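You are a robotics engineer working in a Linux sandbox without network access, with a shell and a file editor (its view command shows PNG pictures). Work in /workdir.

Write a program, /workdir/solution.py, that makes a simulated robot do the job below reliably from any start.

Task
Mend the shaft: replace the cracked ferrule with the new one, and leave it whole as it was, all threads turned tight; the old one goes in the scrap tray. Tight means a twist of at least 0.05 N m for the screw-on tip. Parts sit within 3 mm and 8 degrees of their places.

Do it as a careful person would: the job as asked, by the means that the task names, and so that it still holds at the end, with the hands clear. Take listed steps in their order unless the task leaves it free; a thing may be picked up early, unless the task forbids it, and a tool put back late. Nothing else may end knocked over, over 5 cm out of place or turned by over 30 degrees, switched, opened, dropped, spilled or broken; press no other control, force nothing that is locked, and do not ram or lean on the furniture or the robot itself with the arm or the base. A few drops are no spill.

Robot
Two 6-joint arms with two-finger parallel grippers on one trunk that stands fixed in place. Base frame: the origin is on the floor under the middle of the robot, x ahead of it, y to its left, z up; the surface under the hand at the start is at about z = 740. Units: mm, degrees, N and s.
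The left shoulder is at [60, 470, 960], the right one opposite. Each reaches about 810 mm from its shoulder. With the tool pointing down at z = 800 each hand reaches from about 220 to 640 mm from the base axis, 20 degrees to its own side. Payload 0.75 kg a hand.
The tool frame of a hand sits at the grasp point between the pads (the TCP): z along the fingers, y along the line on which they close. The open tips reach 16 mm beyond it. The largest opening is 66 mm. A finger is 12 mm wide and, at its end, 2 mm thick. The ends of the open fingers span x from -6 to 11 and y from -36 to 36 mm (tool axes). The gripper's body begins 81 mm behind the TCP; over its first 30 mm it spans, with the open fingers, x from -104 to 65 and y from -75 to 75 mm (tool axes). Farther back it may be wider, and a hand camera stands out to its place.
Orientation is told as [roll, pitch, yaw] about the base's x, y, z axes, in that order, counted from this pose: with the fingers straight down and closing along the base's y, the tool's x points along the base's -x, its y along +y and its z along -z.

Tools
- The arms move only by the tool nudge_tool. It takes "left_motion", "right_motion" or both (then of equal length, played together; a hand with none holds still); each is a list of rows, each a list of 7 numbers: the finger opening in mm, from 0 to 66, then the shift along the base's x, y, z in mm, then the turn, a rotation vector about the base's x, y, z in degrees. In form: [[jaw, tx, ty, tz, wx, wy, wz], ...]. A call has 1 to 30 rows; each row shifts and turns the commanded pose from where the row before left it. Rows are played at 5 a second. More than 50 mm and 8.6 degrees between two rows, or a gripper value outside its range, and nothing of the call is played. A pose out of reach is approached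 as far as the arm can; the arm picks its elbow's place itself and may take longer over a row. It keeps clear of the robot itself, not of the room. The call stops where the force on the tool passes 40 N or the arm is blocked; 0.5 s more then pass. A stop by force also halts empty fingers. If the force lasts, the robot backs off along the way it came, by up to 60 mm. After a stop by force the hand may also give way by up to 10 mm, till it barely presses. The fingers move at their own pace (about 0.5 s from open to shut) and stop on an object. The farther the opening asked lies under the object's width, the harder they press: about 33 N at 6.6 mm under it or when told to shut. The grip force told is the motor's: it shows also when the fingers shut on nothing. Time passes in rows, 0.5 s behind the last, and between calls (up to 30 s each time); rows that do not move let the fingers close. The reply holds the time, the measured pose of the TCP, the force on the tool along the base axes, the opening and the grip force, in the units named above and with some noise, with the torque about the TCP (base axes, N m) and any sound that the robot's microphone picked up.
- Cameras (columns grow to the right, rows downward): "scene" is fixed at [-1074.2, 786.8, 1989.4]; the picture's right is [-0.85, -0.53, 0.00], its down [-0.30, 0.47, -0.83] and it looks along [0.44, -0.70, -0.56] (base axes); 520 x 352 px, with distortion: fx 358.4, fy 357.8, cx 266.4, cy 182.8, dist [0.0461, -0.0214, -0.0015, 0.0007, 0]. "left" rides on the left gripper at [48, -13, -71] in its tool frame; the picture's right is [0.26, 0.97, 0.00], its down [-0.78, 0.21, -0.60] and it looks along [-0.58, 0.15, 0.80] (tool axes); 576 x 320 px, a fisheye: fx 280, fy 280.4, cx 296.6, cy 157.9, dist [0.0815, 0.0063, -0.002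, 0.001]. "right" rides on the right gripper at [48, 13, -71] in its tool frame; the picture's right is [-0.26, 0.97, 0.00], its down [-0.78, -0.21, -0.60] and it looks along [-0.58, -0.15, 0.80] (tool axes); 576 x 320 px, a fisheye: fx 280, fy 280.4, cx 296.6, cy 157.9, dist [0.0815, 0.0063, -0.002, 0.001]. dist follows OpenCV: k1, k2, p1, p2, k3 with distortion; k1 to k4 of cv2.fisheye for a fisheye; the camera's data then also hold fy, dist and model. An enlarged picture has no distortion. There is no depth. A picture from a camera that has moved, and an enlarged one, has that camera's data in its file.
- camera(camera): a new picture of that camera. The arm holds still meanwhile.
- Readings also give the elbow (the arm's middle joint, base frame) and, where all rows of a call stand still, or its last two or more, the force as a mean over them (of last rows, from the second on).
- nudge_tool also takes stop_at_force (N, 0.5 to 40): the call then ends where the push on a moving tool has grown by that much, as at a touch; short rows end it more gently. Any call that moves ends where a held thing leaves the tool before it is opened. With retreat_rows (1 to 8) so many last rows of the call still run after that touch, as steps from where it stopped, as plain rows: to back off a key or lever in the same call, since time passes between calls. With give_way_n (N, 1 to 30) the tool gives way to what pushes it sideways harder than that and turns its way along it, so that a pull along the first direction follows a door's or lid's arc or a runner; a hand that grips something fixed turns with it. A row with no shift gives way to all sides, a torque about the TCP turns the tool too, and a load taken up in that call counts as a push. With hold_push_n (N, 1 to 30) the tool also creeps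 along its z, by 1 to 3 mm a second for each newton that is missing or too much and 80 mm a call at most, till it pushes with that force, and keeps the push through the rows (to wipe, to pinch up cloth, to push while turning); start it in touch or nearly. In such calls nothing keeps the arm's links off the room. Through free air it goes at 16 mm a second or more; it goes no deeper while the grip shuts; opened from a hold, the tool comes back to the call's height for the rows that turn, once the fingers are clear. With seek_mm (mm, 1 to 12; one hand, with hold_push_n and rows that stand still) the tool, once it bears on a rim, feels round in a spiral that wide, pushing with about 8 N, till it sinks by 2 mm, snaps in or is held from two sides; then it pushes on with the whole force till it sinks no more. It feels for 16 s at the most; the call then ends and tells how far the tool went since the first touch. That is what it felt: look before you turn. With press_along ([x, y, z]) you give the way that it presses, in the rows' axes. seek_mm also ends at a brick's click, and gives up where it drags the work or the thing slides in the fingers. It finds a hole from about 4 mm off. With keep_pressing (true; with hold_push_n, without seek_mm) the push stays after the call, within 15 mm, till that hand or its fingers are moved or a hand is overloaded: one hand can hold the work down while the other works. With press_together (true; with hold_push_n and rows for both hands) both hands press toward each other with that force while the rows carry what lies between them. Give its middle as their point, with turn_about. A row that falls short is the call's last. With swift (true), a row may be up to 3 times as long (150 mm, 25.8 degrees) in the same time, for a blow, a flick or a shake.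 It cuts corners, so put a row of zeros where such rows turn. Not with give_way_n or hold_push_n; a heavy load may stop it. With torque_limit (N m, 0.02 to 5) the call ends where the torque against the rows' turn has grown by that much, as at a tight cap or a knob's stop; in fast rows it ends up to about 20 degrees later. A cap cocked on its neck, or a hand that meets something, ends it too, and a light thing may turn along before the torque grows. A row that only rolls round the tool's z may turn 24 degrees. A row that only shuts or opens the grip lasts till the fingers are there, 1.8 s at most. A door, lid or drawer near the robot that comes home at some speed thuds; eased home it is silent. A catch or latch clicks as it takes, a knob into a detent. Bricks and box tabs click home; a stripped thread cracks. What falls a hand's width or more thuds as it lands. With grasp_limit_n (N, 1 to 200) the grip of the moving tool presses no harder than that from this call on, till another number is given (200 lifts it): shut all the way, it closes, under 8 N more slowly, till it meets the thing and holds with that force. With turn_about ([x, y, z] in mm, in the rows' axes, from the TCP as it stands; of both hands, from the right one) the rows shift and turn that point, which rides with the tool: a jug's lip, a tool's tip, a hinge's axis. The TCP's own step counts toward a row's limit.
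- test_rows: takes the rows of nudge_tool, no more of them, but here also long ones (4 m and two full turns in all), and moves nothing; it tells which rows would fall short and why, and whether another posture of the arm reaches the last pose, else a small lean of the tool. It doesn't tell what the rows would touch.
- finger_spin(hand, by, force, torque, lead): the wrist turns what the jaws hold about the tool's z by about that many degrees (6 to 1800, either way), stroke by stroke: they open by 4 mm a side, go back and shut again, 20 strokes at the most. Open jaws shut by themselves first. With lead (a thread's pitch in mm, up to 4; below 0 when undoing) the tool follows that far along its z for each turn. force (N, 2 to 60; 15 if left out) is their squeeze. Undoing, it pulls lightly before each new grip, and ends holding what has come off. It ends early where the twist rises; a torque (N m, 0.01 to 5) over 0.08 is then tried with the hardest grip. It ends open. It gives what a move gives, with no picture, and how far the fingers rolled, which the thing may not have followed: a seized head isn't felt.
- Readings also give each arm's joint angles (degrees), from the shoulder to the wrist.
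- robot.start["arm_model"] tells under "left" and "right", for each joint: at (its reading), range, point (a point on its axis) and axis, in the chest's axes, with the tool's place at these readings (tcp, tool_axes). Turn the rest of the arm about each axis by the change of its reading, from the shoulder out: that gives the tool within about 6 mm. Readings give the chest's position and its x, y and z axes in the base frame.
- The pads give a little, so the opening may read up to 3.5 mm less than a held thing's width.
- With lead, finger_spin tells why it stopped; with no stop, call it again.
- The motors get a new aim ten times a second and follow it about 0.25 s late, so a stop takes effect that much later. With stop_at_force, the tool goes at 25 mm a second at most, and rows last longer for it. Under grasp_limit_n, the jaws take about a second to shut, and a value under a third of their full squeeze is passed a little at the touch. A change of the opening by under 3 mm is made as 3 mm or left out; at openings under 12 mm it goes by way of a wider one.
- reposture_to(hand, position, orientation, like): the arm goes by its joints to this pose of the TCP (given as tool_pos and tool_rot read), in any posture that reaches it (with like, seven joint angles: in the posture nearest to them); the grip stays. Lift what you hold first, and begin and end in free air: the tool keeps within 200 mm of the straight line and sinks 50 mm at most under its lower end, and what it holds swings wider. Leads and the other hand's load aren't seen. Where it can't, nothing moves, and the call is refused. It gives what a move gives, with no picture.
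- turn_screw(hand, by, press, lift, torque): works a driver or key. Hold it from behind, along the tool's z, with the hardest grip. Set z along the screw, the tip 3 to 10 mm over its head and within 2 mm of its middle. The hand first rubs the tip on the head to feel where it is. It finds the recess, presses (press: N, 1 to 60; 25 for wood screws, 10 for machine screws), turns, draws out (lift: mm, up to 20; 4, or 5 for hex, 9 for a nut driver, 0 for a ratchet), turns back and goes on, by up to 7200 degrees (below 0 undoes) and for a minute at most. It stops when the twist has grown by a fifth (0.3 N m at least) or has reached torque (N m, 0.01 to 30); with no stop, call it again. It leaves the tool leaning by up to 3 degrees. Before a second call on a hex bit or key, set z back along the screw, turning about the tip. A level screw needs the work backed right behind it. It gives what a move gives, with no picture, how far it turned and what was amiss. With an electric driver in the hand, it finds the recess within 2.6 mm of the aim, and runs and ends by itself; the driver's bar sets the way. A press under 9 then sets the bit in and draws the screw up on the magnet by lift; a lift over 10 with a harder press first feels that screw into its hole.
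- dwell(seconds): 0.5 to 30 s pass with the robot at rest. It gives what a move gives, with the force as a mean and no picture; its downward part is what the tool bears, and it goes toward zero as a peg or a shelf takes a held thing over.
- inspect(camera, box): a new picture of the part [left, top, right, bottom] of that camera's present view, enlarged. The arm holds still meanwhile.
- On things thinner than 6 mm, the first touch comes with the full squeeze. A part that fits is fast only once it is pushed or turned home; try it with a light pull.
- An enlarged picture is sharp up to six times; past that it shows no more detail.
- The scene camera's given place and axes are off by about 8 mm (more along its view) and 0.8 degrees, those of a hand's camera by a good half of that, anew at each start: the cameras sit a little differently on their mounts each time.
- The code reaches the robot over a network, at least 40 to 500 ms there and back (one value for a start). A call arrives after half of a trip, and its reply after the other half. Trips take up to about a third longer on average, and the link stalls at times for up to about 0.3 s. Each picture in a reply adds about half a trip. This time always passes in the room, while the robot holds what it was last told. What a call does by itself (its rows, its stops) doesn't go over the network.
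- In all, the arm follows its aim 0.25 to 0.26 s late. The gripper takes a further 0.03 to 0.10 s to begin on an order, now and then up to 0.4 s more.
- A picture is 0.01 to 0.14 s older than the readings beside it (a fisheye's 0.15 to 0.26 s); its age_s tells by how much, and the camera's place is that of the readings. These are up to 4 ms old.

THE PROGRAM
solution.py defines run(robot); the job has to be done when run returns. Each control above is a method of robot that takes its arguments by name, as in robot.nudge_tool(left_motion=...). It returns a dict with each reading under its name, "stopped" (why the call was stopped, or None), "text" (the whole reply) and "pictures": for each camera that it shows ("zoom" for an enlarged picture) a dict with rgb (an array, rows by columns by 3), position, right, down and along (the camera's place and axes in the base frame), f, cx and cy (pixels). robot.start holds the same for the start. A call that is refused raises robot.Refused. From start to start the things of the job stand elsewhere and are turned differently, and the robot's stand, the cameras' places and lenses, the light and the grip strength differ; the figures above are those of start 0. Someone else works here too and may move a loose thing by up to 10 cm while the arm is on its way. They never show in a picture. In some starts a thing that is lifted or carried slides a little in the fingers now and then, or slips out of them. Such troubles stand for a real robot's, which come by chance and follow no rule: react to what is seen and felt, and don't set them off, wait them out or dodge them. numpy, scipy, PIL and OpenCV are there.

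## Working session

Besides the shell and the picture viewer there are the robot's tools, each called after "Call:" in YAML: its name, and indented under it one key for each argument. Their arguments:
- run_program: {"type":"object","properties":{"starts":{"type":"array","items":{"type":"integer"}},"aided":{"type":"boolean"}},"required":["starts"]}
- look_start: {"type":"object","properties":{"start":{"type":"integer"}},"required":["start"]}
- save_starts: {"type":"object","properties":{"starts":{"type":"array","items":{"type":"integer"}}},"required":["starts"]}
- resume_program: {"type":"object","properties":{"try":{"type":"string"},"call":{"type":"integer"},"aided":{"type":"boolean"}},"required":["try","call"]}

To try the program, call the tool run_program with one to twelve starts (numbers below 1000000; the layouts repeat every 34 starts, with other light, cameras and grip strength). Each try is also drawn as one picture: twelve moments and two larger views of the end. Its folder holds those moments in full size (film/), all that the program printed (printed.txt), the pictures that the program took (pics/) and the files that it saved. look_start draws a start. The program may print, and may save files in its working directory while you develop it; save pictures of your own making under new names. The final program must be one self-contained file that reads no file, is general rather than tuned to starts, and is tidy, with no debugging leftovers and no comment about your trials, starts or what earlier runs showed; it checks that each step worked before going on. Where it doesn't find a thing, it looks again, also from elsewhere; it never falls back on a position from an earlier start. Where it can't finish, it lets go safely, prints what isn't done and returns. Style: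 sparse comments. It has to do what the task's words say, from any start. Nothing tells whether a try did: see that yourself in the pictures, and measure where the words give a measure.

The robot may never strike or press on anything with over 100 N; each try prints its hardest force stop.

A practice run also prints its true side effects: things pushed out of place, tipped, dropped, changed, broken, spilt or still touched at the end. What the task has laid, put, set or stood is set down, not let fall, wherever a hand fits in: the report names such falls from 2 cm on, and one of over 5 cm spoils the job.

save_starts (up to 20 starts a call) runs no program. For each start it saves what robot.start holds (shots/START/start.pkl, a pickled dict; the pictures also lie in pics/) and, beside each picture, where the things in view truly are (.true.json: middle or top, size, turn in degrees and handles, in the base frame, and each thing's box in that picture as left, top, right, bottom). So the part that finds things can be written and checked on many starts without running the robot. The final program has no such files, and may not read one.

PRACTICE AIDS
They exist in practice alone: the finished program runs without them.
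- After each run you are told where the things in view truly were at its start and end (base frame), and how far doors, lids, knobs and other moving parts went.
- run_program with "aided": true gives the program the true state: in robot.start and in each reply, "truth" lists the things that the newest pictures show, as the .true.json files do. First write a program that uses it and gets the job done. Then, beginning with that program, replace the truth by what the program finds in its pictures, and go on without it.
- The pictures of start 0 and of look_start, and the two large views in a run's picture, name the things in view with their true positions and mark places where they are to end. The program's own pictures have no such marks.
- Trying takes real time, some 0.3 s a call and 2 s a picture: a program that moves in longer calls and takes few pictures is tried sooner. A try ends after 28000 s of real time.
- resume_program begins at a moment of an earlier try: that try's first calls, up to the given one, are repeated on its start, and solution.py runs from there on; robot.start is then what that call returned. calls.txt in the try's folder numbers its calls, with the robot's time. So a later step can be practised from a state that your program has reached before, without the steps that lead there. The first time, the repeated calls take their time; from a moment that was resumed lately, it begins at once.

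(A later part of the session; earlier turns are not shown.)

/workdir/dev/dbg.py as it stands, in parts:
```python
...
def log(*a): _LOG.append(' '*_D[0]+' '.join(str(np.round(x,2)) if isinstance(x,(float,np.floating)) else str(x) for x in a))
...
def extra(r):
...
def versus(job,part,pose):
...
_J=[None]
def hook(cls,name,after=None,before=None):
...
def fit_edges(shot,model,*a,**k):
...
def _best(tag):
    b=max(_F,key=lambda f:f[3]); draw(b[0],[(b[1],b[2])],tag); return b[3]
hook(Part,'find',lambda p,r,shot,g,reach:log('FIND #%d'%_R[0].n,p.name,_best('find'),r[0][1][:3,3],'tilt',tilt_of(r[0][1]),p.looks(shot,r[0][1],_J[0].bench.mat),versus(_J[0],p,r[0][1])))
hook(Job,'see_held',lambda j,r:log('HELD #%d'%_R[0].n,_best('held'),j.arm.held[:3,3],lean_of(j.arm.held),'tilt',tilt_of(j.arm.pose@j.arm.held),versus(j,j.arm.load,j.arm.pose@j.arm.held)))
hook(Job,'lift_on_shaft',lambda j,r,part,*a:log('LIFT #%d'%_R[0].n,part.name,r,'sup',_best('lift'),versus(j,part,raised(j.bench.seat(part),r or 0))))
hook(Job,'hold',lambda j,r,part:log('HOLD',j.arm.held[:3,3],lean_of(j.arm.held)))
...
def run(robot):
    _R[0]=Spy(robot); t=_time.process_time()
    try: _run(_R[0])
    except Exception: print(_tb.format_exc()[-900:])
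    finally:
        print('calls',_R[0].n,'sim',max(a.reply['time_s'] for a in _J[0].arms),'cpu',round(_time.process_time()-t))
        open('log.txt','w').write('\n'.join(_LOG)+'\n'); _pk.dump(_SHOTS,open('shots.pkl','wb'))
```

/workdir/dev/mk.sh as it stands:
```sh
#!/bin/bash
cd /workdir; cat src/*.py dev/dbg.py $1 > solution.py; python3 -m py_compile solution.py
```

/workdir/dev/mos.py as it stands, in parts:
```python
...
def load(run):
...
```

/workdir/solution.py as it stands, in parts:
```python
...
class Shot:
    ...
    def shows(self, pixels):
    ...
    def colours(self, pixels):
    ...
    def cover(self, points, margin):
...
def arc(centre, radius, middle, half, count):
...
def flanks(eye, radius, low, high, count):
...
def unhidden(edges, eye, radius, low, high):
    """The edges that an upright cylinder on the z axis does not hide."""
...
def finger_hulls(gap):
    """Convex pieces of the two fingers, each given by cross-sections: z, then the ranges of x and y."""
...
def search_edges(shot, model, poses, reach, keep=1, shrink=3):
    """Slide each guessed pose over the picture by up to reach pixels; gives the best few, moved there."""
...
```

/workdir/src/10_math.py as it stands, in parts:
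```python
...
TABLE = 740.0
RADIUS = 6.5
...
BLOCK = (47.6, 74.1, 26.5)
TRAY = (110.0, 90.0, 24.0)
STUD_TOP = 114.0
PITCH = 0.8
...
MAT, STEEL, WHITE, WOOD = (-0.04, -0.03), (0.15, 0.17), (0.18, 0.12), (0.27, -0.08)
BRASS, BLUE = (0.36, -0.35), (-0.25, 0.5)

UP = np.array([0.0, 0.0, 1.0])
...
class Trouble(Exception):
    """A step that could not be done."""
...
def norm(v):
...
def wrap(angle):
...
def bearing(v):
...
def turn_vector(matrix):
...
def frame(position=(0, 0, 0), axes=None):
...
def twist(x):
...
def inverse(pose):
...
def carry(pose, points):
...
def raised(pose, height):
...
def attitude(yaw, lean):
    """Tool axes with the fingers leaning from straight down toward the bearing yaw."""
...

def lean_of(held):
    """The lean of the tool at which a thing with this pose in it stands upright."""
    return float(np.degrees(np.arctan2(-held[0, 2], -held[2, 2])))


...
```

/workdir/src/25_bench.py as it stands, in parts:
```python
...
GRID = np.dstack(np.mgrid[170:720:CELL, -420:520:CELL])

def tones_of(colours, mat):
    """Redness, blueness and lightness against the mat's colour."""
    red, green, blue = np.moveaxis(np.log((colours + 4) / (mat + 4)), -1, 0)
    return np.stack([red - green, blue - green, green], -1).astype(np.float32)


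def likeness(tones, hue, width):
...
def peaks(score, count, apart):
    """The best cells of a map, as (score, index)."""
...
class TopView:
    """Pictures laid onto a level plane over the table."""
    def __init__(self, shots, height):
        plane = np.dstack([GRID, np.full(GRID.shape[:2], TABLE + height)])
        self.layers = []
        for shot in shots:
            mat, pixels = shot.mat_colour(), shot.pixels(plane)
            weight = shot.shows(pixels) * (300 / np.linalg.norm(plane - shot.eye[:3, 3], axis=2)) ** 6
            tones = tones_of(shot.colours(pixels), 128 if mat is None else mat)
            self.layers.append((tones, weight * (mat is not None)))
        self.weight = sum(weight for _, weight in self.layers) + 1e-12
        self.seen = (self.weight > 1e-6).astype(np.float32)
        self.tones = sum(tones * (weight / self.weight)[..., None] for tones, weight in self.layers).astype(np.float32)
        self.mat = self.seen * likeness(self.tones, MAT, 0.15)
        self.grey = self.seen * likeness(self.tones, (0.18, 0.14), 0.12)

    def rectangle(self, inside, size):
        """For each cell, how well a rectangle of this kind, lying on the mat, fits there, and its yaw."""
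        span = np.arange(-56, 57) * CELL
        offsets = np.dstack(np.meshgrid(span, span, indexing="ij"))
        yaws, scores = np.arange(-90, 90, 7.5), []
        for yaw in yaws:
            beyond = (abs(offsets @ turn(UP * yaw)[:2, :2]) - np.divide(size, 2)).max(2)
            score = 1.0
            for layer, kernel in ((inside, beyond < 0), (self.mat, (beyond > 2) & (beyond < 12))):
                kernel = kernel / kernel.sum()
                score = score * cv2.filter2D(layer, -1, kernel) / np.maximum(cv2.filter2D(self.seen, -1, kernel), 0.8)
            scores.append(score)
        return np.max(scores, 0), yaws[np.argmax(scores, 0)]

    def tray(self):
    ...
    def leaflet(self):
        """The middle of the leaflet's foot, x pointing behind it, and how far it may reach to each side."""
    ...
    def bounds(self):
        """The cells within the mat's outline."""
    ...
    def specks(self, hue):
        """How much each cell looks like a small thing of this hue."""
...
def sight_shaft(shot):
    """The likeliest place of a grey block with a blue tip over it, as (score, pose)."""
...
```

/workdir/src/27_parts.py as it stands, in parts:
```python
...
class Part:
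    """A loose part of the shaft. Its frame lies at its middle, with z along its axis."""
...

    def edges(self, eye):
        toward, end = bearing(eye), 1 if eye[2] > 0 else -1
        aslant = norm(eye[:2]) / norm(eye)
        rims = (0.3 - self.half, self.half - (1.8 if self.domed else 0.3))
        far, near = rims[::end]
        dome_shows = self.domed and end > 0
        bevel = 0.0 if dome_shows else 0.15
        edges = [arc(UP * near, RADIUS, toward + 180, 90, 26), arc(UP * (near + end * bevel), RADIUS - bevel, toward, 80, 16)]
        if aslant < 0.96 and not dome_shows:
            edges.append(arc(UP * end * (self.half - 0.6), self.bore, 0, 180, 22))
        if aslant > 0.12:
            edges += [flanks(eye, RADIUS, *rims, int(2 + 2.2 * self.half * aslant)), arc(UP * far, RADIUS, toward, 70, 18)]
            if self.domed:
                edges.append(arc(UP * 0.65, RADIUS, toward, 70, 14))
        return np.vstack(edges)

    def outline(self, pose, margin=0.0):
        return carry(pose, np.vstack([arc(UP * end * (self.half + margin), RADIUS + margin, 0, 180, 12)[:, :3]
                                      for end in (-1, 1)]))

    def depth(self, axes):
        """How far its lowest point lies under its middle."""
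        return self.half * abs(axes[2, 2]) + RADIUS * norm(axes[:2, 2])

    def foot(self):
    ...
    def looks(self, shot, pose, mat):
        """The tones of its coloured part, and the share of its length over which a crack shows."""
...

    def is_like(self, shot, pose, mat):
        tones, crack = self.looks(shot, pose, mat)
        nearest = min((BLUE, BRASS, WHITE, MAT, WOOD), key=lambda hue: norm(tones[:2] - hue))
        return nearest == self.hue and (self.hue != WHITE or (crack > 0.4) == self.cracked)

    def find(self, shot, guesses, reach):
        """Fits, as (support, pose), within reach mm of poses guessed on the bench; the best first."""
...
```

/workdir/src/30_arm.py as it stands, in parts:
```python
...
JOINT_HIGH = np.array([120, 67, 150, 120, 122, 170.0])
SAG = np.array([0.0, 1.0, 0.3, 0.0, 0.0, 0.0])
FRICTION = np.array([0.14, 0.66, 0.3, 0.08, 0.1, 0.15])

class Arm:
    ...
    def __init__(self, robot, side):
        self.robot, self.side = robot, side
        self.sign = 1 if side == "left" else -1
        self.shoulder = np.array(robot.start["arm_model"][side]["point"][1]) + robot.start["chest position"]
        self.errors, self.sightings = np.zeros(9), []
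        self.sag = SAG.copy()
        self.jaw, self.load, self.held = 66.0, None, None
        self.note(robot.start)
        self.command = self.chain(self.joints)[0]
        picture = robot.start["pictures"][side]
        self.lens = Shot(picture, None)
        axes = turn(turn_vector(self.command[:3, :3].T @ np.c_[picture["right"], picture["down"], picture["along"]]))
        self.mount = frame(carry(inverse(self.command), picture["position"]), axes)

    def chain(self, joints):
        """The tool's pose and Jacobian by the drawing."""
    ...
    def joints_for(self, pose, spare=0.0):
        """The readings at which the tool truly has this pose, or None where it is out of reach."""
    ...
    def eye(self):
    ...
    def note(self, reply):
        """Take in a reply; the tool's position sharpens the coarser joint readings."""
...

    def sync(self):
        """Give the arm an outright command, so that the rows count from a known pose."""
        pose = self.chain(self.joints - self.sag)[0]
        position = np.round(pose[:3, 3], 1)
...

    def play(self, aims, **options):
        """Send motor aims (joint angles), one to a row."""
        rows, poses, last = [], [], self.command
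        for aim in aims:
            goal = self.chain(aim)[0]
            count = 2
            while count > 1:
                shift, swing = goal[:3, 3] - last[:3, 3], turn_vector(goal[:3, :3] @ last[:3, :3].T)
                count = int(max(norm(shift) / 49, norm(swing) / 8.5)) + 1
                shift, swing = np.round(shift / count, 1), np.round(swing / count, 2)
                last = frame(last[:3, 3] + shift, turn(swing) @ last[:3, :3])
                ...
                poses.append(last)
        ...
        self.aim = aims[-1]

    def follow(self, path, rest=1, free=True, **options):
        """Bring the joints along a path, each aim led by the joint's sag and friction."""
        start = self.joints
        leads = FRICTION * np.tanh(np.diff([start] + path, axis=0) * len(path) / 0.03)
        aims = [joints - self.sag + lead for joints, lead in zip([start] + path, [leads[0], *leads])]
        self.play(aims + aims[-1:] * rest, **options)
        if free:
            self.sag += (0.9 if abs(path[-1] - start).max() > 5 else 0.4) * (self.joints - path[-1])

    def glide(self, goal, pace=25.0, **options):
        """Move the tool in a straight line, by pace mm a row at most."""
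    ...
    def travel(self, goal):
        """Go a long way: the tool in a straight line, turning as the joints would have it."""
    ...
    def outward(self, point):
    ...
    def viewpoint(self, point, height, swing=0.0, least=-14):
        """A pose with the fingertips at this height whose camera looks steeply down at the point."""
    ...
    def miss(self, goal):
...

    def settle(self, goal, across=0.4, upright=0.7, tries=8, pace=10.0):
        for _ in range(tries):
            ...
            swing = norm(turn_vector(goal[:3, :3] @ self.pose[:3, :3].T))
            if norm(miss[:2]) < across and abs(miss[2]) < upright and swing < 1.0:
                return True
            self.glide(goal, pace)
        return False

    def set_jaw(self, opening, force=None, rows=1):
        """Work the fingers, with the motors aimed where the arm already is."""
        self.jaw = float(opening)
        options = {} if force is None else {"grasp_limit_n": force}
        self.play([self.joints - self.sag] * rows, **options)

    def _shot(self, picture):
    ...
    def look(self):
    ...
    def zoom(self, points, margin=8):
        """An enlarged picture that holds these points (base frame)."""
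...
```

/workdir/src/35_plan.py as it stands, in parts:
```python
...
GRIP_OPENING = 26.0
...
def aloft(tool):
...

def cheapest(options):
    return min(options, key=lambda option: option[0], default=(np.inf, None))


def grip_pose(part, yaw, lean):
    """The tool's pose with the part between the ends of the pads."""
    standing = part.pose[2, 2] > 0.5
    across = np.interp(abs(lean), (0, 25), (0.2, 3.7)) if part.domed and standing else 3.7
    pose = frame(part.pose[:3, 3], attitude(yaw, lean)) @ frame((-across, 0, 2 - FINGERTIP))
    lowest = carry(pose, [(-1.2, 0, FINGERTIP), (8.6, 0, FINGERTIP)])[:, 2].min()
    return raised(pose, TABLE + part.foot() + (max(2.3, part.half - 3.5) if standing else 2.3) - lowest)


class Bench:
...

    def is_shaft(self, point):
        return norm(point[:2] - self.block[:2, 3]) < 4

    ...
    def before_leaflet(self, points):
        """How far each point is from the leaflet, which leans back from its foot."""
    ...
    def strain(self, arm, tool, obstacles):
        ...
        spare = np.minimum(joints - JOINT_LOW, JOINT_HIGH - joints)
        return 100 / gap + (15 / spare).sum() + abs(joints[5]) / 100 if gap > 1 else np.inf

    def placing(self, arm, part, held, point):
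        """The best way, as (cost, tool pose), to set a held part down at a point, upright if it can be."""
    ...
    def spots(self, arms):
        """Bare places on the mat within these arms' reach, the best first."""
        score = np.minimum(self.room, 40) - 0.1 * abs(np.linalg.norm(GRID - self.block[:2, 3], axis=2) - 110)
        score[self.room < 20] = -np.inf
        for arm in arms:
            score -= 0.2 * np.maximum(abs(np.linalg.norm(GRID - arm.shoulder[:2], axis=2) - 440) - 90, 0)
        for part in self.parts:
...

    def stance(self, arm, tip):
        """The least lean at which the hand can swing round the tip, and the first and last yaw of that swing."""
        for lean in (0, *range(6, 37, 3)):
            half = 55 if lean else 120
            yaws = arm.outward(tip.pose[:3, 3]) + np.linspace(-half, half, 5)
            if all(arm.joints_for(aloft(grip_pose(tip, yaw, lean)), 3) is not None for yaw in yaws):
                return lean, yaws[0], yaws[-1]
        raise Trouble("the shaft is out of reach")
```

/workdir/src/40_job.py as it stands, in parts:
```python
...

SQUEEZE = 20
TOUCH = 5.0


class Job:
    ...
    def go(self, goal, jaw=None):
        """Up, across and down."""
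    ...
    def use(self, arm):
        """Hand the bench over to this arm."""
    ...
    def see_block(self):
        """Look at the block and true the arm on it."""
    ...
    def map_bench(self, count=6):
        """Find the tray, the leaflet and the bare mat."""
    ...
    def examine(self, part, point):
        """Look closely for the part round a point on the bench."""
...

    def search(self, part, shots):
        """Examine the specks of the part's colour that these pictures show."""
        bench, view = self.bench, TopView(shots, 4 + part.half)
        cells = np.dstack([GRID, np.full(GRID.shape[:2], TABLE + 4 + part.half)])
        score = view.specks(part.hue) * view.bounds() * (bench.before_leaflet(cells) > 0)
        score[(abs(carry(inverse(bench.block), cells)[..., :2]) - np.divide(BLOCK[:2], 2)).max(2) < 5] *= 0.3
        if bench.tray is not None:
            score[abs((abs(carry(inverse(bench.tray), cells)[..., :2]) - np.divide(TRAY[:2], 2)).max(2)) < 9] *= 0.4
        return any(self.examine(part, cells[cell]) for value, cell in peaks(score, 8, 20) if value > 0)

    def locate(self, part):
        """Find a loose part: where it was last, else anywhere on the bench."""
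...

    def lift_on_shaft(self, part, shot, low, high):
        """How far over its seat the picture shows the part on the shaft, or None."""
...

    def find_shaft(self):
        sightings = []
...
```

```bash
cd /workdir && python3 - <<'EOF'
def sub(p,pairs):
    s=open(p).read()
    for a,b in pairs:
        assert s.count(a)==1,(p,a,s.count(a)); s=s.replace(a,b)
    open(p,'w').write(s)
def between(p,a,b,new):
    s=open(p).read(); i=s.index(a); j=s.index(b,i) if b else len(s); open(p,'w').write(s[:i]+new+s[j:])
open('dev/ed.py','w').write('''def sub(p,*pairs):
    p='/workdir/'+p; s=open(p).read()
    for a,b in zip(pairs[::2],pairs[1::2]):
        assert s.count(a)==1,(p,a,s.count(a)); s=s.replace(a,b)
    open(p,'w').write(s)
def between(p,a,b,new):
    p='/workdir/'+p; s=open(p).read(); i=s.index(a); j=s.index(b,i) if b else len(s); open(p,'w').write(s[:i]+new+s[j:])
''')
sub('src/10_math.py',[('(0.36, -0.35), (-0.25, 0.5)','(0.29, -0.26), (-0.22, 0.41)')])
sub('src/30_arm.py',[
('''SAG = np.array([0.0, 1.0, 0.3, 0.0, 0.0, 0.0])
FRICTION = np.array([0.14, 0.66, 0.3, 0.08, 0.1, 0.15])''','''SAG = np.array([0.0, 1.1, 0.45, 0.0, 0.1, 0.0])
FRICTION = np.array([0.12, 0.72, 0.3, 0.08, 0.1, 0.15])'''),
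('self.sag = SAG.copy()','self.trim = np.zeros(6)'),
('''    def sync(self):''','''    def burden(self, joints):
        """The shoulder's sag and friction grow with the hand's reach."""
        reach = norm((carry(self.chain(joints)[0], -100 * UP) - self.shoulder)[:2])
        return np.array([1, reach / 500, 1, 1, 1, 1])

    def aim(self, joints, way=0.0):
        """The motor aims that bring the joints here, each coming the given way (-1 to 1)."""
        return joints - self.trim + (way * FRICTION - SAG) * self.burden(joints)

    def sync(self):'''),
('pose = self.chain(self.joints - self.sag)[0]','pose = self.chain(self.aim(self.joints))[0]'),
('''            goal = self.chain(aim)[0]
''','''            goal = last if aim is None else self.chain(aim)[0]
'''),
('''                count = int(max(norm(shift) / 49, norm(swing) / 8.5)) + 1
''','''                rolls = norm(shift) < 0.1 and norm(np.cross(swing, last[:3, 2])) < 0.05
                count = int(max(norm(shift) / 49, norm(swing) / (23 if rolls else 8.5))) + 1
'''),
('"""Send motor aims (joint angles), one to a row."""','"""Send motor aims (joint angles), one to a row; None keeps the last aim."""'),
('''        leads = FRICTION * np.tanh(np.diff([start] + path, axis=0) * len(path) / 0.03)
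        aims = [joints - self.sag + lead for joints, lead in zip([start] + path, [leads[0], *leads])]
        self.play(aims + aims[-1:] * rest, **options)
        if free:
            self.sag += (0.9 if abs(path[-1] - start).max() > 5 else 0.4) * (self.joints - path[-1])''',
'''        ways = np.tanh(np.diff([start] + path, axis=0) * len(path) / 0.04)
        self.play([self.aim(start, ways[0]), *map(self.aim, path, ways)] + [None] * rest, **options)
        if free:
            self.trim += 0.35 * np.clip(self.joints - path[-1], -1, 1)'''),
('def settle(self, goal, across=0.4, upright=0.7, tries=8, pace=10.0):','def settle(self, goal, across, upright, tries=20):'),
('''swing < 1.0:
                return True
            self.glide(goal, pace)''','''swing < 1.3:
                return True
            self.glide(goal, 8)'''),
('''    def set_jaw(self, opening, force=None, rows=1):
        """Work the fingers, with the motors aimed where the arm already is."""
        self.jaw = float(opening)
        options = {} if force is None else {"grasp_limit_n": force}
        self.play([self.joints - self.sag] * rows, **options)
''','''    def set_jaw(self, opening, **options):
        self.jaw = float(opening)
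        self.play([None], **options)

    def resistance(self, readings):
        """The mean torque against a clockwise turn of the hand."""
        moments = []
        for _ in range(readings):
            self.note(self.robot.dwell(seconds=0.5))
            moments.append(self.reply[self.side + "_moment"])
        return -float(np.mean(moments, 0) @ self.chain(self.joints)[0][:3, 2])
'''),
])
between('src/27_parts.py','    def edges(self','    def outline','''    def edges(self, eye):
        toward, end = bearing(eye), 1 if eye[2] > 0 else -1
        aslant = norm(eye[:2]) / norm(eye)
        radius = RADIUS + 0.035  # outlines show a little wide
        rims = (0.3 - self.half, self.half - (1.8 if self.domed else 0.3))
        far, near = rims[::end]
        dome_shows = self.domed and end > 0
        bevel = 0.0 if dome_shows else 0.15
        edges = [arc(UP * near, radius, toward + 180, 90, 26),
                 arc(UP * (near + end * bevel), radius - bevel, toward, 80, 16)]
        if aslant < 0.96 and not dome_shows:
            edges.append(arc(UP * end * (self.half - 0.6), self.bore, toward + 180, 180 if aslant < 0.75 else 110, 20))
        if aslant > 0.12:
            edges += [flanks(eye, radius, *rims, int(2 + 2.2 * self.half * aslant)),
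                      arc(UP * far, radius, toward, 70, 18)]
            if self.domed:
                edges.append(arc(UP * 0.65, radius, toward, 70, 14))
        return np.vstack(edges)

    def edges_on_stud(self, eye):
        return self.edges(eye) if self.domed else unhidden(self.edges(eye), eye, 2.7, 0, 30)

''')
between('src/27_parts.py','    def is_like','    def find','''    def has_colour(self, shot, pose, mat):
        tones = self.looks(shot, pose, mat)[0]
        return self.hue == min((BLUE, BRASS, WHITE, MAT, WOOD), key=lambda hue: norm(tones[:2] - hue))

    def is_like(self, shot, pose, mat):
        cracked = self.hue == WHITE and self.looks(shot, pose, mat)[1] > 0.4
        return self.has_colour(shot, pose, mat) and cracked == self.cracked

''')
sub('src/35_plan.py',[
('(0, 25), (0.2, 3.7)','(0, 20), (0.8, 3.7)'),
('(max(2.3, part.half - 3.5) if standing else 2.3)','(max(2.6, part.half - 3) if standing else 2.3)'),
('''        return 100 / gap + (15 / spare).sum() + abs(joints[5]) / 100 if gap > 1 else np.inf''',
'''        return 100 / gap + ((10, 10, 90, 10, 10, 10) / spare).sum() + abs(joints[5]) / 100 if gap > 1 else np.inf'''),
('''        score[self.room < 20] = -np.inf
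''','''        score[self.room < 20] = -np.inf
        score += 0.3 * np.minimum(self.before_leaflet(plane(0)), 70)
'''),
('- 440) - 90, 0)','- 440) - 80, 0)'),
('''    def is_shaft(self''','''    def in_tray(self, part):
        return self.tray is not None and beyond(self.tray, TRAY, part.pose[:3, 3]) < -3 and part.foot() < 10

    def is_shaft(self'''),
('''def cheapest''','''def beyond(pose, size, points):
    """How far points lie outside a rectangle, seen from above."""
    return (abs(carry(inverse(pose), points)[..., :2]) - np.divide(size[:2], 2)).max(-1)


def cheapest'''),
])
between('src/35_plan.py','    def stance',None,'''    def stance(self, arm, tip):
        """The least lean at which the hand swings round the tip with a bent elbow; the swing's first and last yaw."""
        for elbow in (47, 37, 30):
            for lean in (0, 18, 24, 30):
                half = 60 if lean else 120
                yaws = arm.outward(tip.pose[:3, 3]) + np.linspace(-half, half, 5)
                tools = [grip_pose(tip, yaw, lean) for yaw in yaws]
                postures = [arm.joints_for(tool, 2) for tool in tools + [aloft(tool) for tool in tools]]
                if all(joints is not None for joints in postures) and np.min(postures[:5], 0)[2] > elbow:
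                    return lean, yaws[0], yaws[-1]
        raise Trouble("the shaft is out of reach")


''')
sub('src/25_bench.py',[
('''def tones_of''','''def plane(height):
    return np.dstack([GRID, np.full(GRID.shape[:2], TABLE + height)])


def tones_of'''),
('''        plane = np.dstack([GRID, np.full(GRID.shape[:2], TABLE + height)])
        self.layers''','''        cells = plane(height)
        self.layers'''),
('shot.pixels(plane)','shot.pixels(cells)'),('norm(plane - shot','norm(cells - shot'),
('beyond = (abs(offsets','outside = (abs(offsets'),('beyond < 0), (self.mat, (beyond > 2) & (beyond < 12)','outside < 0), (self.mat, (outside > 2) & (outside < 12)'),
])
sub('src/10_math.py',[('''def lean_of(held):''','''def yaw_of(tool):
    return wrap(bearing(tool[:, 1]) - 90)


def lean_of(held):''')])
p='src/40_job.py'
sub(p,[('''SQUEEZE = 20
TOUCH = 5.0
''','''SQUEEZE, FIRM_SQUEEZE = 20, 28
TOUCH = 5.0
TIGHT = 0.085  # the twist asked for, plus the wrist's own friction and a margin
''')])
between(p,'    def search(self','    def locate','''    def search(self, part, shots):
        """Examine the specks of the part's colour that these pictures show."""
        bench, view, cells = self.bench, TopView(shots, 4 + part.half), plane(4 + part.half)
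        score = view.specks(part.hue) * view.bounds() * (bench.before_leaflet(plane(0)) > 3)
        score[beyond(bench.block, BLOCK, cells) < 9] *= 0.3
        if bench.tray is not None:
            score[abs(beyond(bench.tray, TRAY, cells)) < 12] *= 0.4
        return any(self.examine(part, cells[cell]) for value, cell in peaks(score, 8, 20) if value > 0)

''')
between(p,'    def lift_on_shaft',None,'''    def unmask(self, shot):
        """Mask no more of a picture than the fingers' ends, to see what is between them."""
        shot.clear[:] = 1
        for hull in finger_hulls(self.arm.gap + 2.5)[:2]:
            shot.cover(carry(self.arm.pose, hull), 0)
        return shot

    def see_on_shaft(self, part, low=0.0, high=None):
        """Look for the part on the shaft; gives its lift over its seat, or None."""
        shot, seat = self.unmask(self.see_block()), self.bench.seat(part)
        high = STUD_TOP - part.seat if high is None else high
        fits = [fit_edges(shot, part.edges_on_stud, inverse(shot.eye) @ raised(seat, lift),
                          (0.15, 0.15, 2, 0.3, 0.3, 0.01), (8, 5, 3, 2)) for lift in np.arange(low, high + 0.1)]
        for seen, support in sorted(fits, key=lambda fit: -fit[1]):
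            *aside, lift = (inverse(seat) @ shot.eye @ seen)[:3, 3]
            if support > 0.4 and norm(aside) < 2.5 and lift > -2 and part.has_colour(shot, shot.eye @ seen, self.bench.mat):
                part.pose = raised(seat, max(lift, 0.0))
                return float(lift)
        return None

    def check_shaft(self, part):
        """The part's lift as seen from the side, or None where it is not on the shaft."""
        self.use(self.worker)
        for swing in (0, 40):
            self.go(self.arm.viewpoint(carry(self.bench.block, 95 * UP), 145, swing, 30), 50)
            lift = self.see_on_shaft(part)
            if lift is not None:
                break
        if lift is None and part.mounted:
            part.pose = None
        part.mounted = lift is not None
        return lift

    def see_held(self):
        """Refit the pose of the part in the fingers."""
        arm, part = self.arm, self.arm.load
        shot = self.unmask(arm.zoom(part.outline(arm.pose @ arm.held, 6)))
        back, lean = inverse(arm.mount), lean_of(arm.held)
        guesses = [back @ frame(arm.held[:3, 3] * (1, 0, 1) + slide * UP, attitude(0, lean + change).T)
                   for slide in (0, -4, 4) for change in (0, -6, 6, -12, 12, -20, 20)]
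        fits = []
        for slid in guesses[:1] + search_edges(shot, part.edges, guesses, 90, keep=5):
            held = arm.mount @ slid
            guess = back @ frame(held[:3, 3], attitude(0, lean_of(held)).T)
            fits.append(fit_edges(shot, part.edges, guess, (3, 0.5, 3, 0.05, 0.7, 0.01)))
        seen, support = max(fits, key=lambda fit: fit[1] + 0.05 * (fit is fits[0]))
        if support > 0.4:
            arm.held = arm.mount @ seen
        return support > 0.4

    def is_bare(self, point, hue, radius):
        """Whether nothing but this colour shows round a point."""
        shot = self.arm.look()
        pixels = shot.pixels(np.stack([arc(point, ring, 0, 180, 24)[:, :3] for ring in np.linspace(3, radius, 6)]))
        tones = tones_of(shot.colours(pixels), self.bench.mat)[shot.shows(pixels)]
        return len(tones) > 40 and (likeness(tones, hue, 0.14) > 0.37).mean() > 0.96

    # ---- handling

    def close_in(self, part, tool):
        """Bring the open fingers to their place round a part."""
        leeway = 1.0 if part.pose[2, 2] < 0.5 else 0.3 + 0.2 * part.half
        if not self.arm.settle(tool, 1.0, leeway):
            raise Trouble("the hand does not come to rest at the %s" % part.name)

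    def shut(self, part, squeeze=SQUEEZE):
        self.arm.set_jaw(0, grasp_limit_n=squeeze)
        if self.arm.gap > 13.5:
            self.arm.set_jaw(0)
        if not 9 < self.arm.gap < 14.5:
            raise Trouble("the fingers missed the %s" % part.name)

    def hold(self, part):
        held = inverse(self.arm.pose) @ part.pose
        self.arm.load, self.arm.held = part, frame(held[:3, 3] * (1, 0, 1), attitude(0, lean_of(held)).T)
        part.mounted, part.pose = False, None

    def let_go(self):
        arm = self.arm
        if arm.load:
            arm.load.pose, arm.load = arm.pose @ arm.held, None
        arm.set_jaw(GRIP_OPENING - 3)

    def lower(self, goal, step, further):
        """Step straight down to the goal and this much further; gives the height left at a touch, or None."""
        arm = self.arm
        for height in np.arange(-arm.miss(goal)[2] - step, -further - step, -step):
            arm.glide(raised(goal, height), 2, free=False)
            if arm.force[2] > TOUCH:
                return -arm.miss(goal)[2]
        return None

    def pick(self, part, tool):
        """Take a part from the bench, steering by the camera on the way down."""
        arm = self.arm
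        grip = inverse(part.pose) @ tool
        for height in (55, 2 * part.depth(part.pose) + 7):
            self.go(raised(part.pose @ grip, height), 40)
            shot = arm.zoom(part.outline(part.pose, 8))
            support, pose = part.find(shot, [part.pose], 8)[0]
            if support < 0.42:
                raise Trouble("the %s is no longer where it was" % part.name)
            part.pose = pose
        arm.jaw = GRIP_OPENING
        arm.glide(raised(part.pose @ grip, height - 3), 3, rest=2)
        arm.glide(raised(part.pose @ grip, 2.5), 5)
        self.close_in(part, part.pose @ grip)
        self.shut(part)
        self.hold(part)
        self.rise()
        self.see_held()

    def set_down(self, tool, point):
        arm, part = self.arm, self.arm.load
        self.go(raised(tool, 20))
        self.see_held()
        tool = raised(tool, point[2] + part.depth(tool @ arm.held) - (tool @ arm.held)[2, 3])
        arm.glide(raised(tool, 5), 3)
        self.lower(tool, 1.5, 6)
        self.let_go()
        arm.glide(raised(arm.pose, 22), 6)

    def put_away(self, into_tray=False):
        """Set the held part down in the tray or on bare mat, with a last look at the place."""
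        arm, bench = self.arm, self.bench
        for last_try in (False, False, True):
            if into_tray:
                points = [] if bench.tray is None else [carry(bench.tray, TRAY_FLOOR * UP)]
            else:
                points = bench.spots({arm, self.worker})
            options = []
            for rank, point in enumerate(points):
                cost, tool = bench.placing(arm, arm.load, arm.held, point)
                options.append((cost + rank, tool, point))
            if cheapest(options)[0] < np.inf:
                _, tool, point = cheapest(options)
                self.go(aloft(tool))
                if self.is_bare(point, *((STEEL, 28) if into_tray else (MAT, 18))) or last_try:
                    return self.set_down(tool, point)
            self.map_bench()
        if not into_tray:
            raise Trouble("there is no place for the %s" % arm.load.name)
        self.put_away()

    def park(self, part):
        """Stand a loose part on the mat where the working arm can take it well."""
        options = []
        for arm in self.arms:
            for spot in self.bench.spots({arm, self.worker})[:3]:
                cost, tool = self.bench.grip(arm, part, spot)
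                options.append((cost + 15 * (arm is not self.worker), tool, arm))
        if cheapest(options)[0] == np.inf:
            raise Trouble("no hand can get at the %s" % part.name)
        _, tool, arm = cheapest(options)
        self.use(arm)
        self.pick(part, tool)
        self.put_away()

    def fetch(self, part, point, arms):
        """Get a loose part into one of these hands so that it can be set upright at the point."""
        for _ in range(5):
            self.locate(part)
            for arm in arms:
                cost, tool = self.bench.grip(arm, part, point, self.stance[0] if part.domed else 12)
                if cost < 90:
                    self.use(arm)
                    return self.pick(part, tool)
            self.park(part)
        raise Trouble("the %s could not be taken up" % part.name)

    def reach_on_shaft(self, part, yaw, lean):
        """Bring the open fingers round a part on the shaft."""
        arm = self.arm
        self.go(raised(grip_pose(part, yaw, lean), max(2 * part.half + 8, 124 - part.foot())), GRIP_OPENING)
        lift = part.foot() - part.seat
        if self.see_on_shaft(part, max(lift - 2, 0), lift + 1) is None:
            raise Trouble("the %s is not where it was on the shaft" % part.name)
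        arm.glide(raised(grip_pose(part, yaw, lean), 2), 5)
        self.see_block()
        self.close_in(part, grip_pose(part, yaw, lean))

    def draw_off(self, part):
        """Lift the gripped part straight off the stud."""
        arm = self.arm
        start, clear = arm.pose, STUD_TOP + 8 - part.foot()
        self.hold(part)
        for height in np.linspace(0, clear, int(clear / 12) + 2)[1:]:
            arm.glide(raised(start, height), 2.5, free=False)
        self.rise()
        self.see_held()

    def put_on(self, part):
        """Lower the held part over the stud till it bears."""
        arm, bench = self.arm, self.bench
        seat, over = carry(bench.block, UP * part.seat), STUD_TOP - part.seat
        goal = None
        for _ in range(8):
            cost, tool = bench.placing(arm, part, arm.held, seat)
            lean = wrap(2 * lean_of(arm.held)) / 2
            if cost == np.inf or part.domed and abs(lean - self.stance[0]) > 40:
                break
            yaw = self.stance[2] if part.domed and abs(lean - self.stance[0]) < 2.5 else yaw_of(tool)
            last, goal = goal, frame(seat + UP * part.half, attitude(yaw, lean)) @ frame(-arm.held[:3, 3])
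            self.go(raised(goal, over + 14))
            if last is None:
                self.see_held()
                continue
            self.see_block()
            arm.settle(raised(goal, over + 5), 1.0, 1.5, 4)
            self.see_block()
            arm.settle(raised(goal, over + 3), 0.5, 1.5, 12)
            lift = self.lower(raised(goal, over), 1.5, 5.5)
            if part.domed and (lift is None or lift < -0.3):
                return
            if lift is None:
                arm.glide(raised(goal, 1), 1.5, free=False)
                self.lower(goal, 1.5, 2)
                return
            goal = None
        self.put_away()
        raise Trouble("the %s does not go onto the shaft" % part.name)

    # ---- the thread

    def stroke(self, angle):
        """Swing the hand round the shaft, following the thread if the fingers are shut."""
        arm, block = self.arm, self.bench.block
        rise = PITCH * angle / 360 * (arm.jaw == 0)
        shares = np.linspace(0, 1, int(abs(angle) / (6 if self.stance[0] else 20)) + 2)
        if self.stance[0]:
            path = [arm.joints_for(block @ twist(share * np.r_[rise * UP, angle * UP]) @ inverse(block) @ arm.pose)
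                    for share in shares[1:]]
            arm.follow([joints for joints in path if joints is not None], free=arm.jaw > 0)
        else:
            aim = arm.aim(arm.joints_for(raised(arm.pose, rise)))
            arm.play([aim + np.eye(6)[5] * arm.sign * angle * share for share in shares])

    def swing_back(self, yaw):
        """Open and return to this yaw for a new grip on the tip; gives the tip's lift."""
        arm, tip = self.arm, self.tip
        lean, first, last = self.stance
        self.let_go()
        middle = (first + last) / 2
        self.stroke(yaw - middle - wrap(yaw_of(arm.pose) - middle))
        before = tip.foot() - tip.seat
        lift = self.see_on_shaft(tip, before - 3, before + 2)
        if lift is None:
            raise Trouble("the tip is not where it was on the shaft")
        self.close_in(tip, grip_pose(tip, yaw, lean))
        return lift

    def comes_free(self):
        """Try the gripped tip with a light pull."""
        arm, tip = self.arm, self.tip
        start, before = arm.pose, tip.pose
        for height in np.arange(2, 8, 1.2):
            arm.glide(raised(start, height), 2, free=False)
            if arm.force[2] < -TOUCH - 1:
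                return False
            if -arm.miss(start)[2] > 3:
                break
        low = tip.foot() - tip.seat
        lift = self.see_on_shaft(tip, low, low + 6)
        if lift is not None and lift < low + 2:
            return False
        tip.pose = raised(before, 0.4 - arm.miss(start)[2])
        return True

    def unscrew(self):
        lean, first, last = self.stance
        self.reach_on_shaft(self.tip, first, lean)
        for _ in range(int(3600 / (last - first))):
            self.shut(self.tip, FIRM_SQUEEZE if self.tip.foot() < self.tip.seat + 0.3 else SQUEEZE)
            self.stroke(last - first)
            if self.tip.foot() > self.tip.seat + 3.9 and self.comes_free():
                return self.draw_off(self.tip)
            self.swing_back(first)
        raise Trouble("the tip does not come off")

    def screw_on(self):
        """Turn the tip, which is between the fingers, down till it is tight."""
        arm, tip = self.arm, self.tip
        _, first, last = self.stance
        lifts, per_turn = [tip.foot() - tip.seat], int(np.ceil(360 / (last - first)))
        for _ in range(int(4000 / (last - first))):
            near_home = lifts[-1] < 1.6
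            stalled = len(lifts) > per_turn and lifts[-1] > lifts[-1 - per_turn] - 0.3
            self.shut(tip, FIRM_SQUEEZE if near_home else SQUEEZE)
            if stalled and not near_home:
                self.lower(arm.pose, 1.0, 3)
            pieces = round((last - first) / 40) if near_home or stalled else 1
            for _ in range(pieces):
                self.stroke((first - last) / pieces)
                if pieces > 1 and arm.resistance(2) > 0.7 * TIGHT and arm.resistance(6) > TIGHT:
                    self.let_go()
                    return near_home
            lifts.append(self.swing_back(last))
        return False

    # ---- the steps

    def find_shaft(self):
        sightings = []
        for arm in self.arms:
            arm.sync()
            arm.travel(frame(arm.shoulder + (260, -300 * arm.sign, 60), attitude(-55 * arm.sign, -10)))
            sightings.append(sight_shaft(arm.look()))
        self.bench.block = max(sightings, key=lambda sighting: sighting[0])[1]
        self.worker = min(self.arms, key=lambda arm: norm(arm.shoulder - self.bench.block[:3, 3]) - 15 * arm.sign)
        for part in (self.old, self.collar, self.tip):
            part.mounted = True
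        self.use(self.worker)
        for part in (self.old, self.collar, self.tip):
            part.pose = self.bench.seat(part)
        self.stance = self.bench.stance(self.worker, self.tip)

    def take_off(self, part):
        self.use(self.worker)
        arm, bench = self.arm, self.bench
        if part.mounted and part.domed:
            self.unscrew()
        elif part.mounted:
            points = bench.spots([arm])
            if part.cracked and bench.tray is not None:
                points.insert(0, carry(bench.tray, TRAY_FLOOR * UP))
            tools = (bench.grip(arm, part, point) for point in points)
            tool = next((tool for cost, tool in tools if cost < np.inf), None)
            if tool is None:
                raise Trouble("there is no place for the %s" % part.name)
            self.reach_on_shaft(part, yaw_of(tool), lean_of(inverse(tool)))
            self.shut(part)
            self.draw_off(part)
        if arm.load:
            self.put_away(into_tray=part.cracked)
        else:
            self.locate(part)

    def scrap(self, part):
        """See that the part is in the tray, and put it there if it is not."""
        for _ in range(4):
            if self.arm.load:
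                self.put_away(into_tray=True)
            self.use(self.worker)
            for count in (6, 14):
                self.map_bench(count)
                if self.bench.tray is not None:
                    break
            else:
                raise Trouble("the scrap tray was not found")
            self.locate(part)
            if self.bench.in_tray(part):
                return
            self.fetch(part, carry(self.bench.tray, TRAY_FLOOR * UP), sorted(self.arms, key=lambda arm: arm is not self.worker))
        raise Trouble("the %s does not stay in the tray" % part.name)

    def fit(self, part):
        arm, bench = self.worker, self.bench
        if self.arm.load and self.arm is not arm:
            self.put_away()
        if not part.mounted:
            if not arm.load:
                self.fetch(part, carry(bench.block, UP * part.seat), [arm])
            self.put_on(part)
            part.mounted, part.pose, arm.load = True, arm.pose @ arm.held, None
        elif not part.domed and part.foot() > part.seat + 1.2:
            self.reach_on_shaft(part, arm.outward(part.pose[:3, 3]) + 40, 20)
            self.shut(part)
            arm.glide(raised(arm.pose, part.seat - part.foot() - 1), 1.5, free=False)
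        if part.domed:
            self.tighten()
        else:
            self.let_go()
        arm.glide(raised(arm.pose, max(130 - arm.height, 5)), 6)
        lift = self.check_shaft(part)
        if lift is None or lift > 1.2:
            raise Trouble("the %s is not in its place" % part.name)

    def tighten(self):
        arm, (lean, _, last) = self.arm, self.stance
        if arm.jaw or norm(turn_vector(arm.pose[:3, :3] @ attitude(last, lean).T)) > 4:
            self.let_go()
            arm.glide(raised(arm.pose, 15), 4)
            self.reach_on_shaft(self.tip, last, lean)
        if not self.screw_on():
            self.rise()
            self.unscrew()
            raise Trouble("the tip does not screw home")

    def recover(self, part):
        """Get into free air and see whether the part is on the shaft."""
        arm = self.arm
        if not arm.load:
            self.let_go()
        self.rise()
        arm.sync()
        if part and not arm.load and not (part.cracked and self.new.mounted or part is self.new and self.old.mounted):
            self.check_shaft(part)

    def attempt(self, step, part):
        for tries_left in range(5, -1, -1):
            try:
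                if tries_left < 5:
                    self.recover(part)
                return step(part)
            except Trouble:
                if not tries_left:
                    raise

    def work(self):
        self.find_shaft()
        steps = [(self.locate, self.new), (self.take_off, self.tip), (self.take_off, self.collar),
                 (self.take_off, self.old), (self.scrap, self.old), (self.fit, self.new), (self.fit, self.collar),
                 (self.fit, self.tip), (self.scrap, self.old)]
        for step, part in steps:
            self.attempt(step, part)
        self.rise()


def run(robot):
    Job(robot).work()
''')
sub('src/10_math.py',[('STUD_TOP = 114.0','TRAY_FLOOR = 4.0\nSTUD_TOP = 114.0')])
s=open('dev/dbg.py').read()
s=s.replace("hook(Job,'lift_on_shaft',lambda j,r,part,*a:log('LIFT #%d'%_R[0].n,part.name,r,'sup',_best('lift'),","hook(Arm,'resistance',lambda a,r,n:log('RESIST',n,'%.3f'%r))\nhook(Job,'map_bench',lambda j,r,*a:log('MAP tray',None if j.bench.tray is None else (j.bench.tray[:2,3],versus(j,Part('scrap tray',0,0,0,0),j.bench.tray),round(bearing(j.bench.tray[:,0]))),j.bench.leaflet and j.bench.leaflet[0][:2,3]))\nhook(Job,'see_on_shaft',lambda j,r,part,*a:log('LIFT #%d'%_R[0].n,part.name,r,'sup',_best('lift'),_looks(part),").replace("'lift_on_shaft'","'see_on_shaft','unmask','close_in','let_go','work','attempt'")
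s=s.replace("hook(Part,'find'","def _looks(p):\n    b=max(_F,key=lambda f:f[3]); t,c=p.looks(b[0],b[0].eye@b[2],_J[0].bench.mat); return 'hue %s crack %.2f'%(t,c)\nhook(Part,'find'").replace("p.looks(shot,r[0][1],_J[0].bench.mat)","_looks(p)")
s=s.replace("print(_tb.format_exc()[-900:])","log(_tb.format_exc()); print(_tb.format_exc()[-300:])")
open('dev/dbg.py','w').write(s)
EOF
cat > dev/exp6.py <<'EOF'
_work=Job.work
def work(self):
    _work(self); print('JOB DONE at',_R[0].n)
    arm, tip = self.arm, self.tip
    lean, first, last = self.stance
    self.reach_on_shaft(tip,last,lean); self.stroke(-20); out=[('open',round(arm.resistance(8),3))]; self.swing_back(last)
    for force in (14,200):
        self.shut(tip,force); self.stroke(-30); out.append((arm.reply[arm.side+'_grasp_force'],extra(arm.reply),round(arm.resistance(8),3)))
        out.append((round(self.swing_back(last),2),_R[0].truth['screw-on tip']['yaw']))
    print(out); self.rise()
Job.work=work
EOF
dev/mk.sh dev/exp6.py; python3 -m pyflakes solution.py 2>&1 | head
```

```text
python3.13: No module named pyflakes
```

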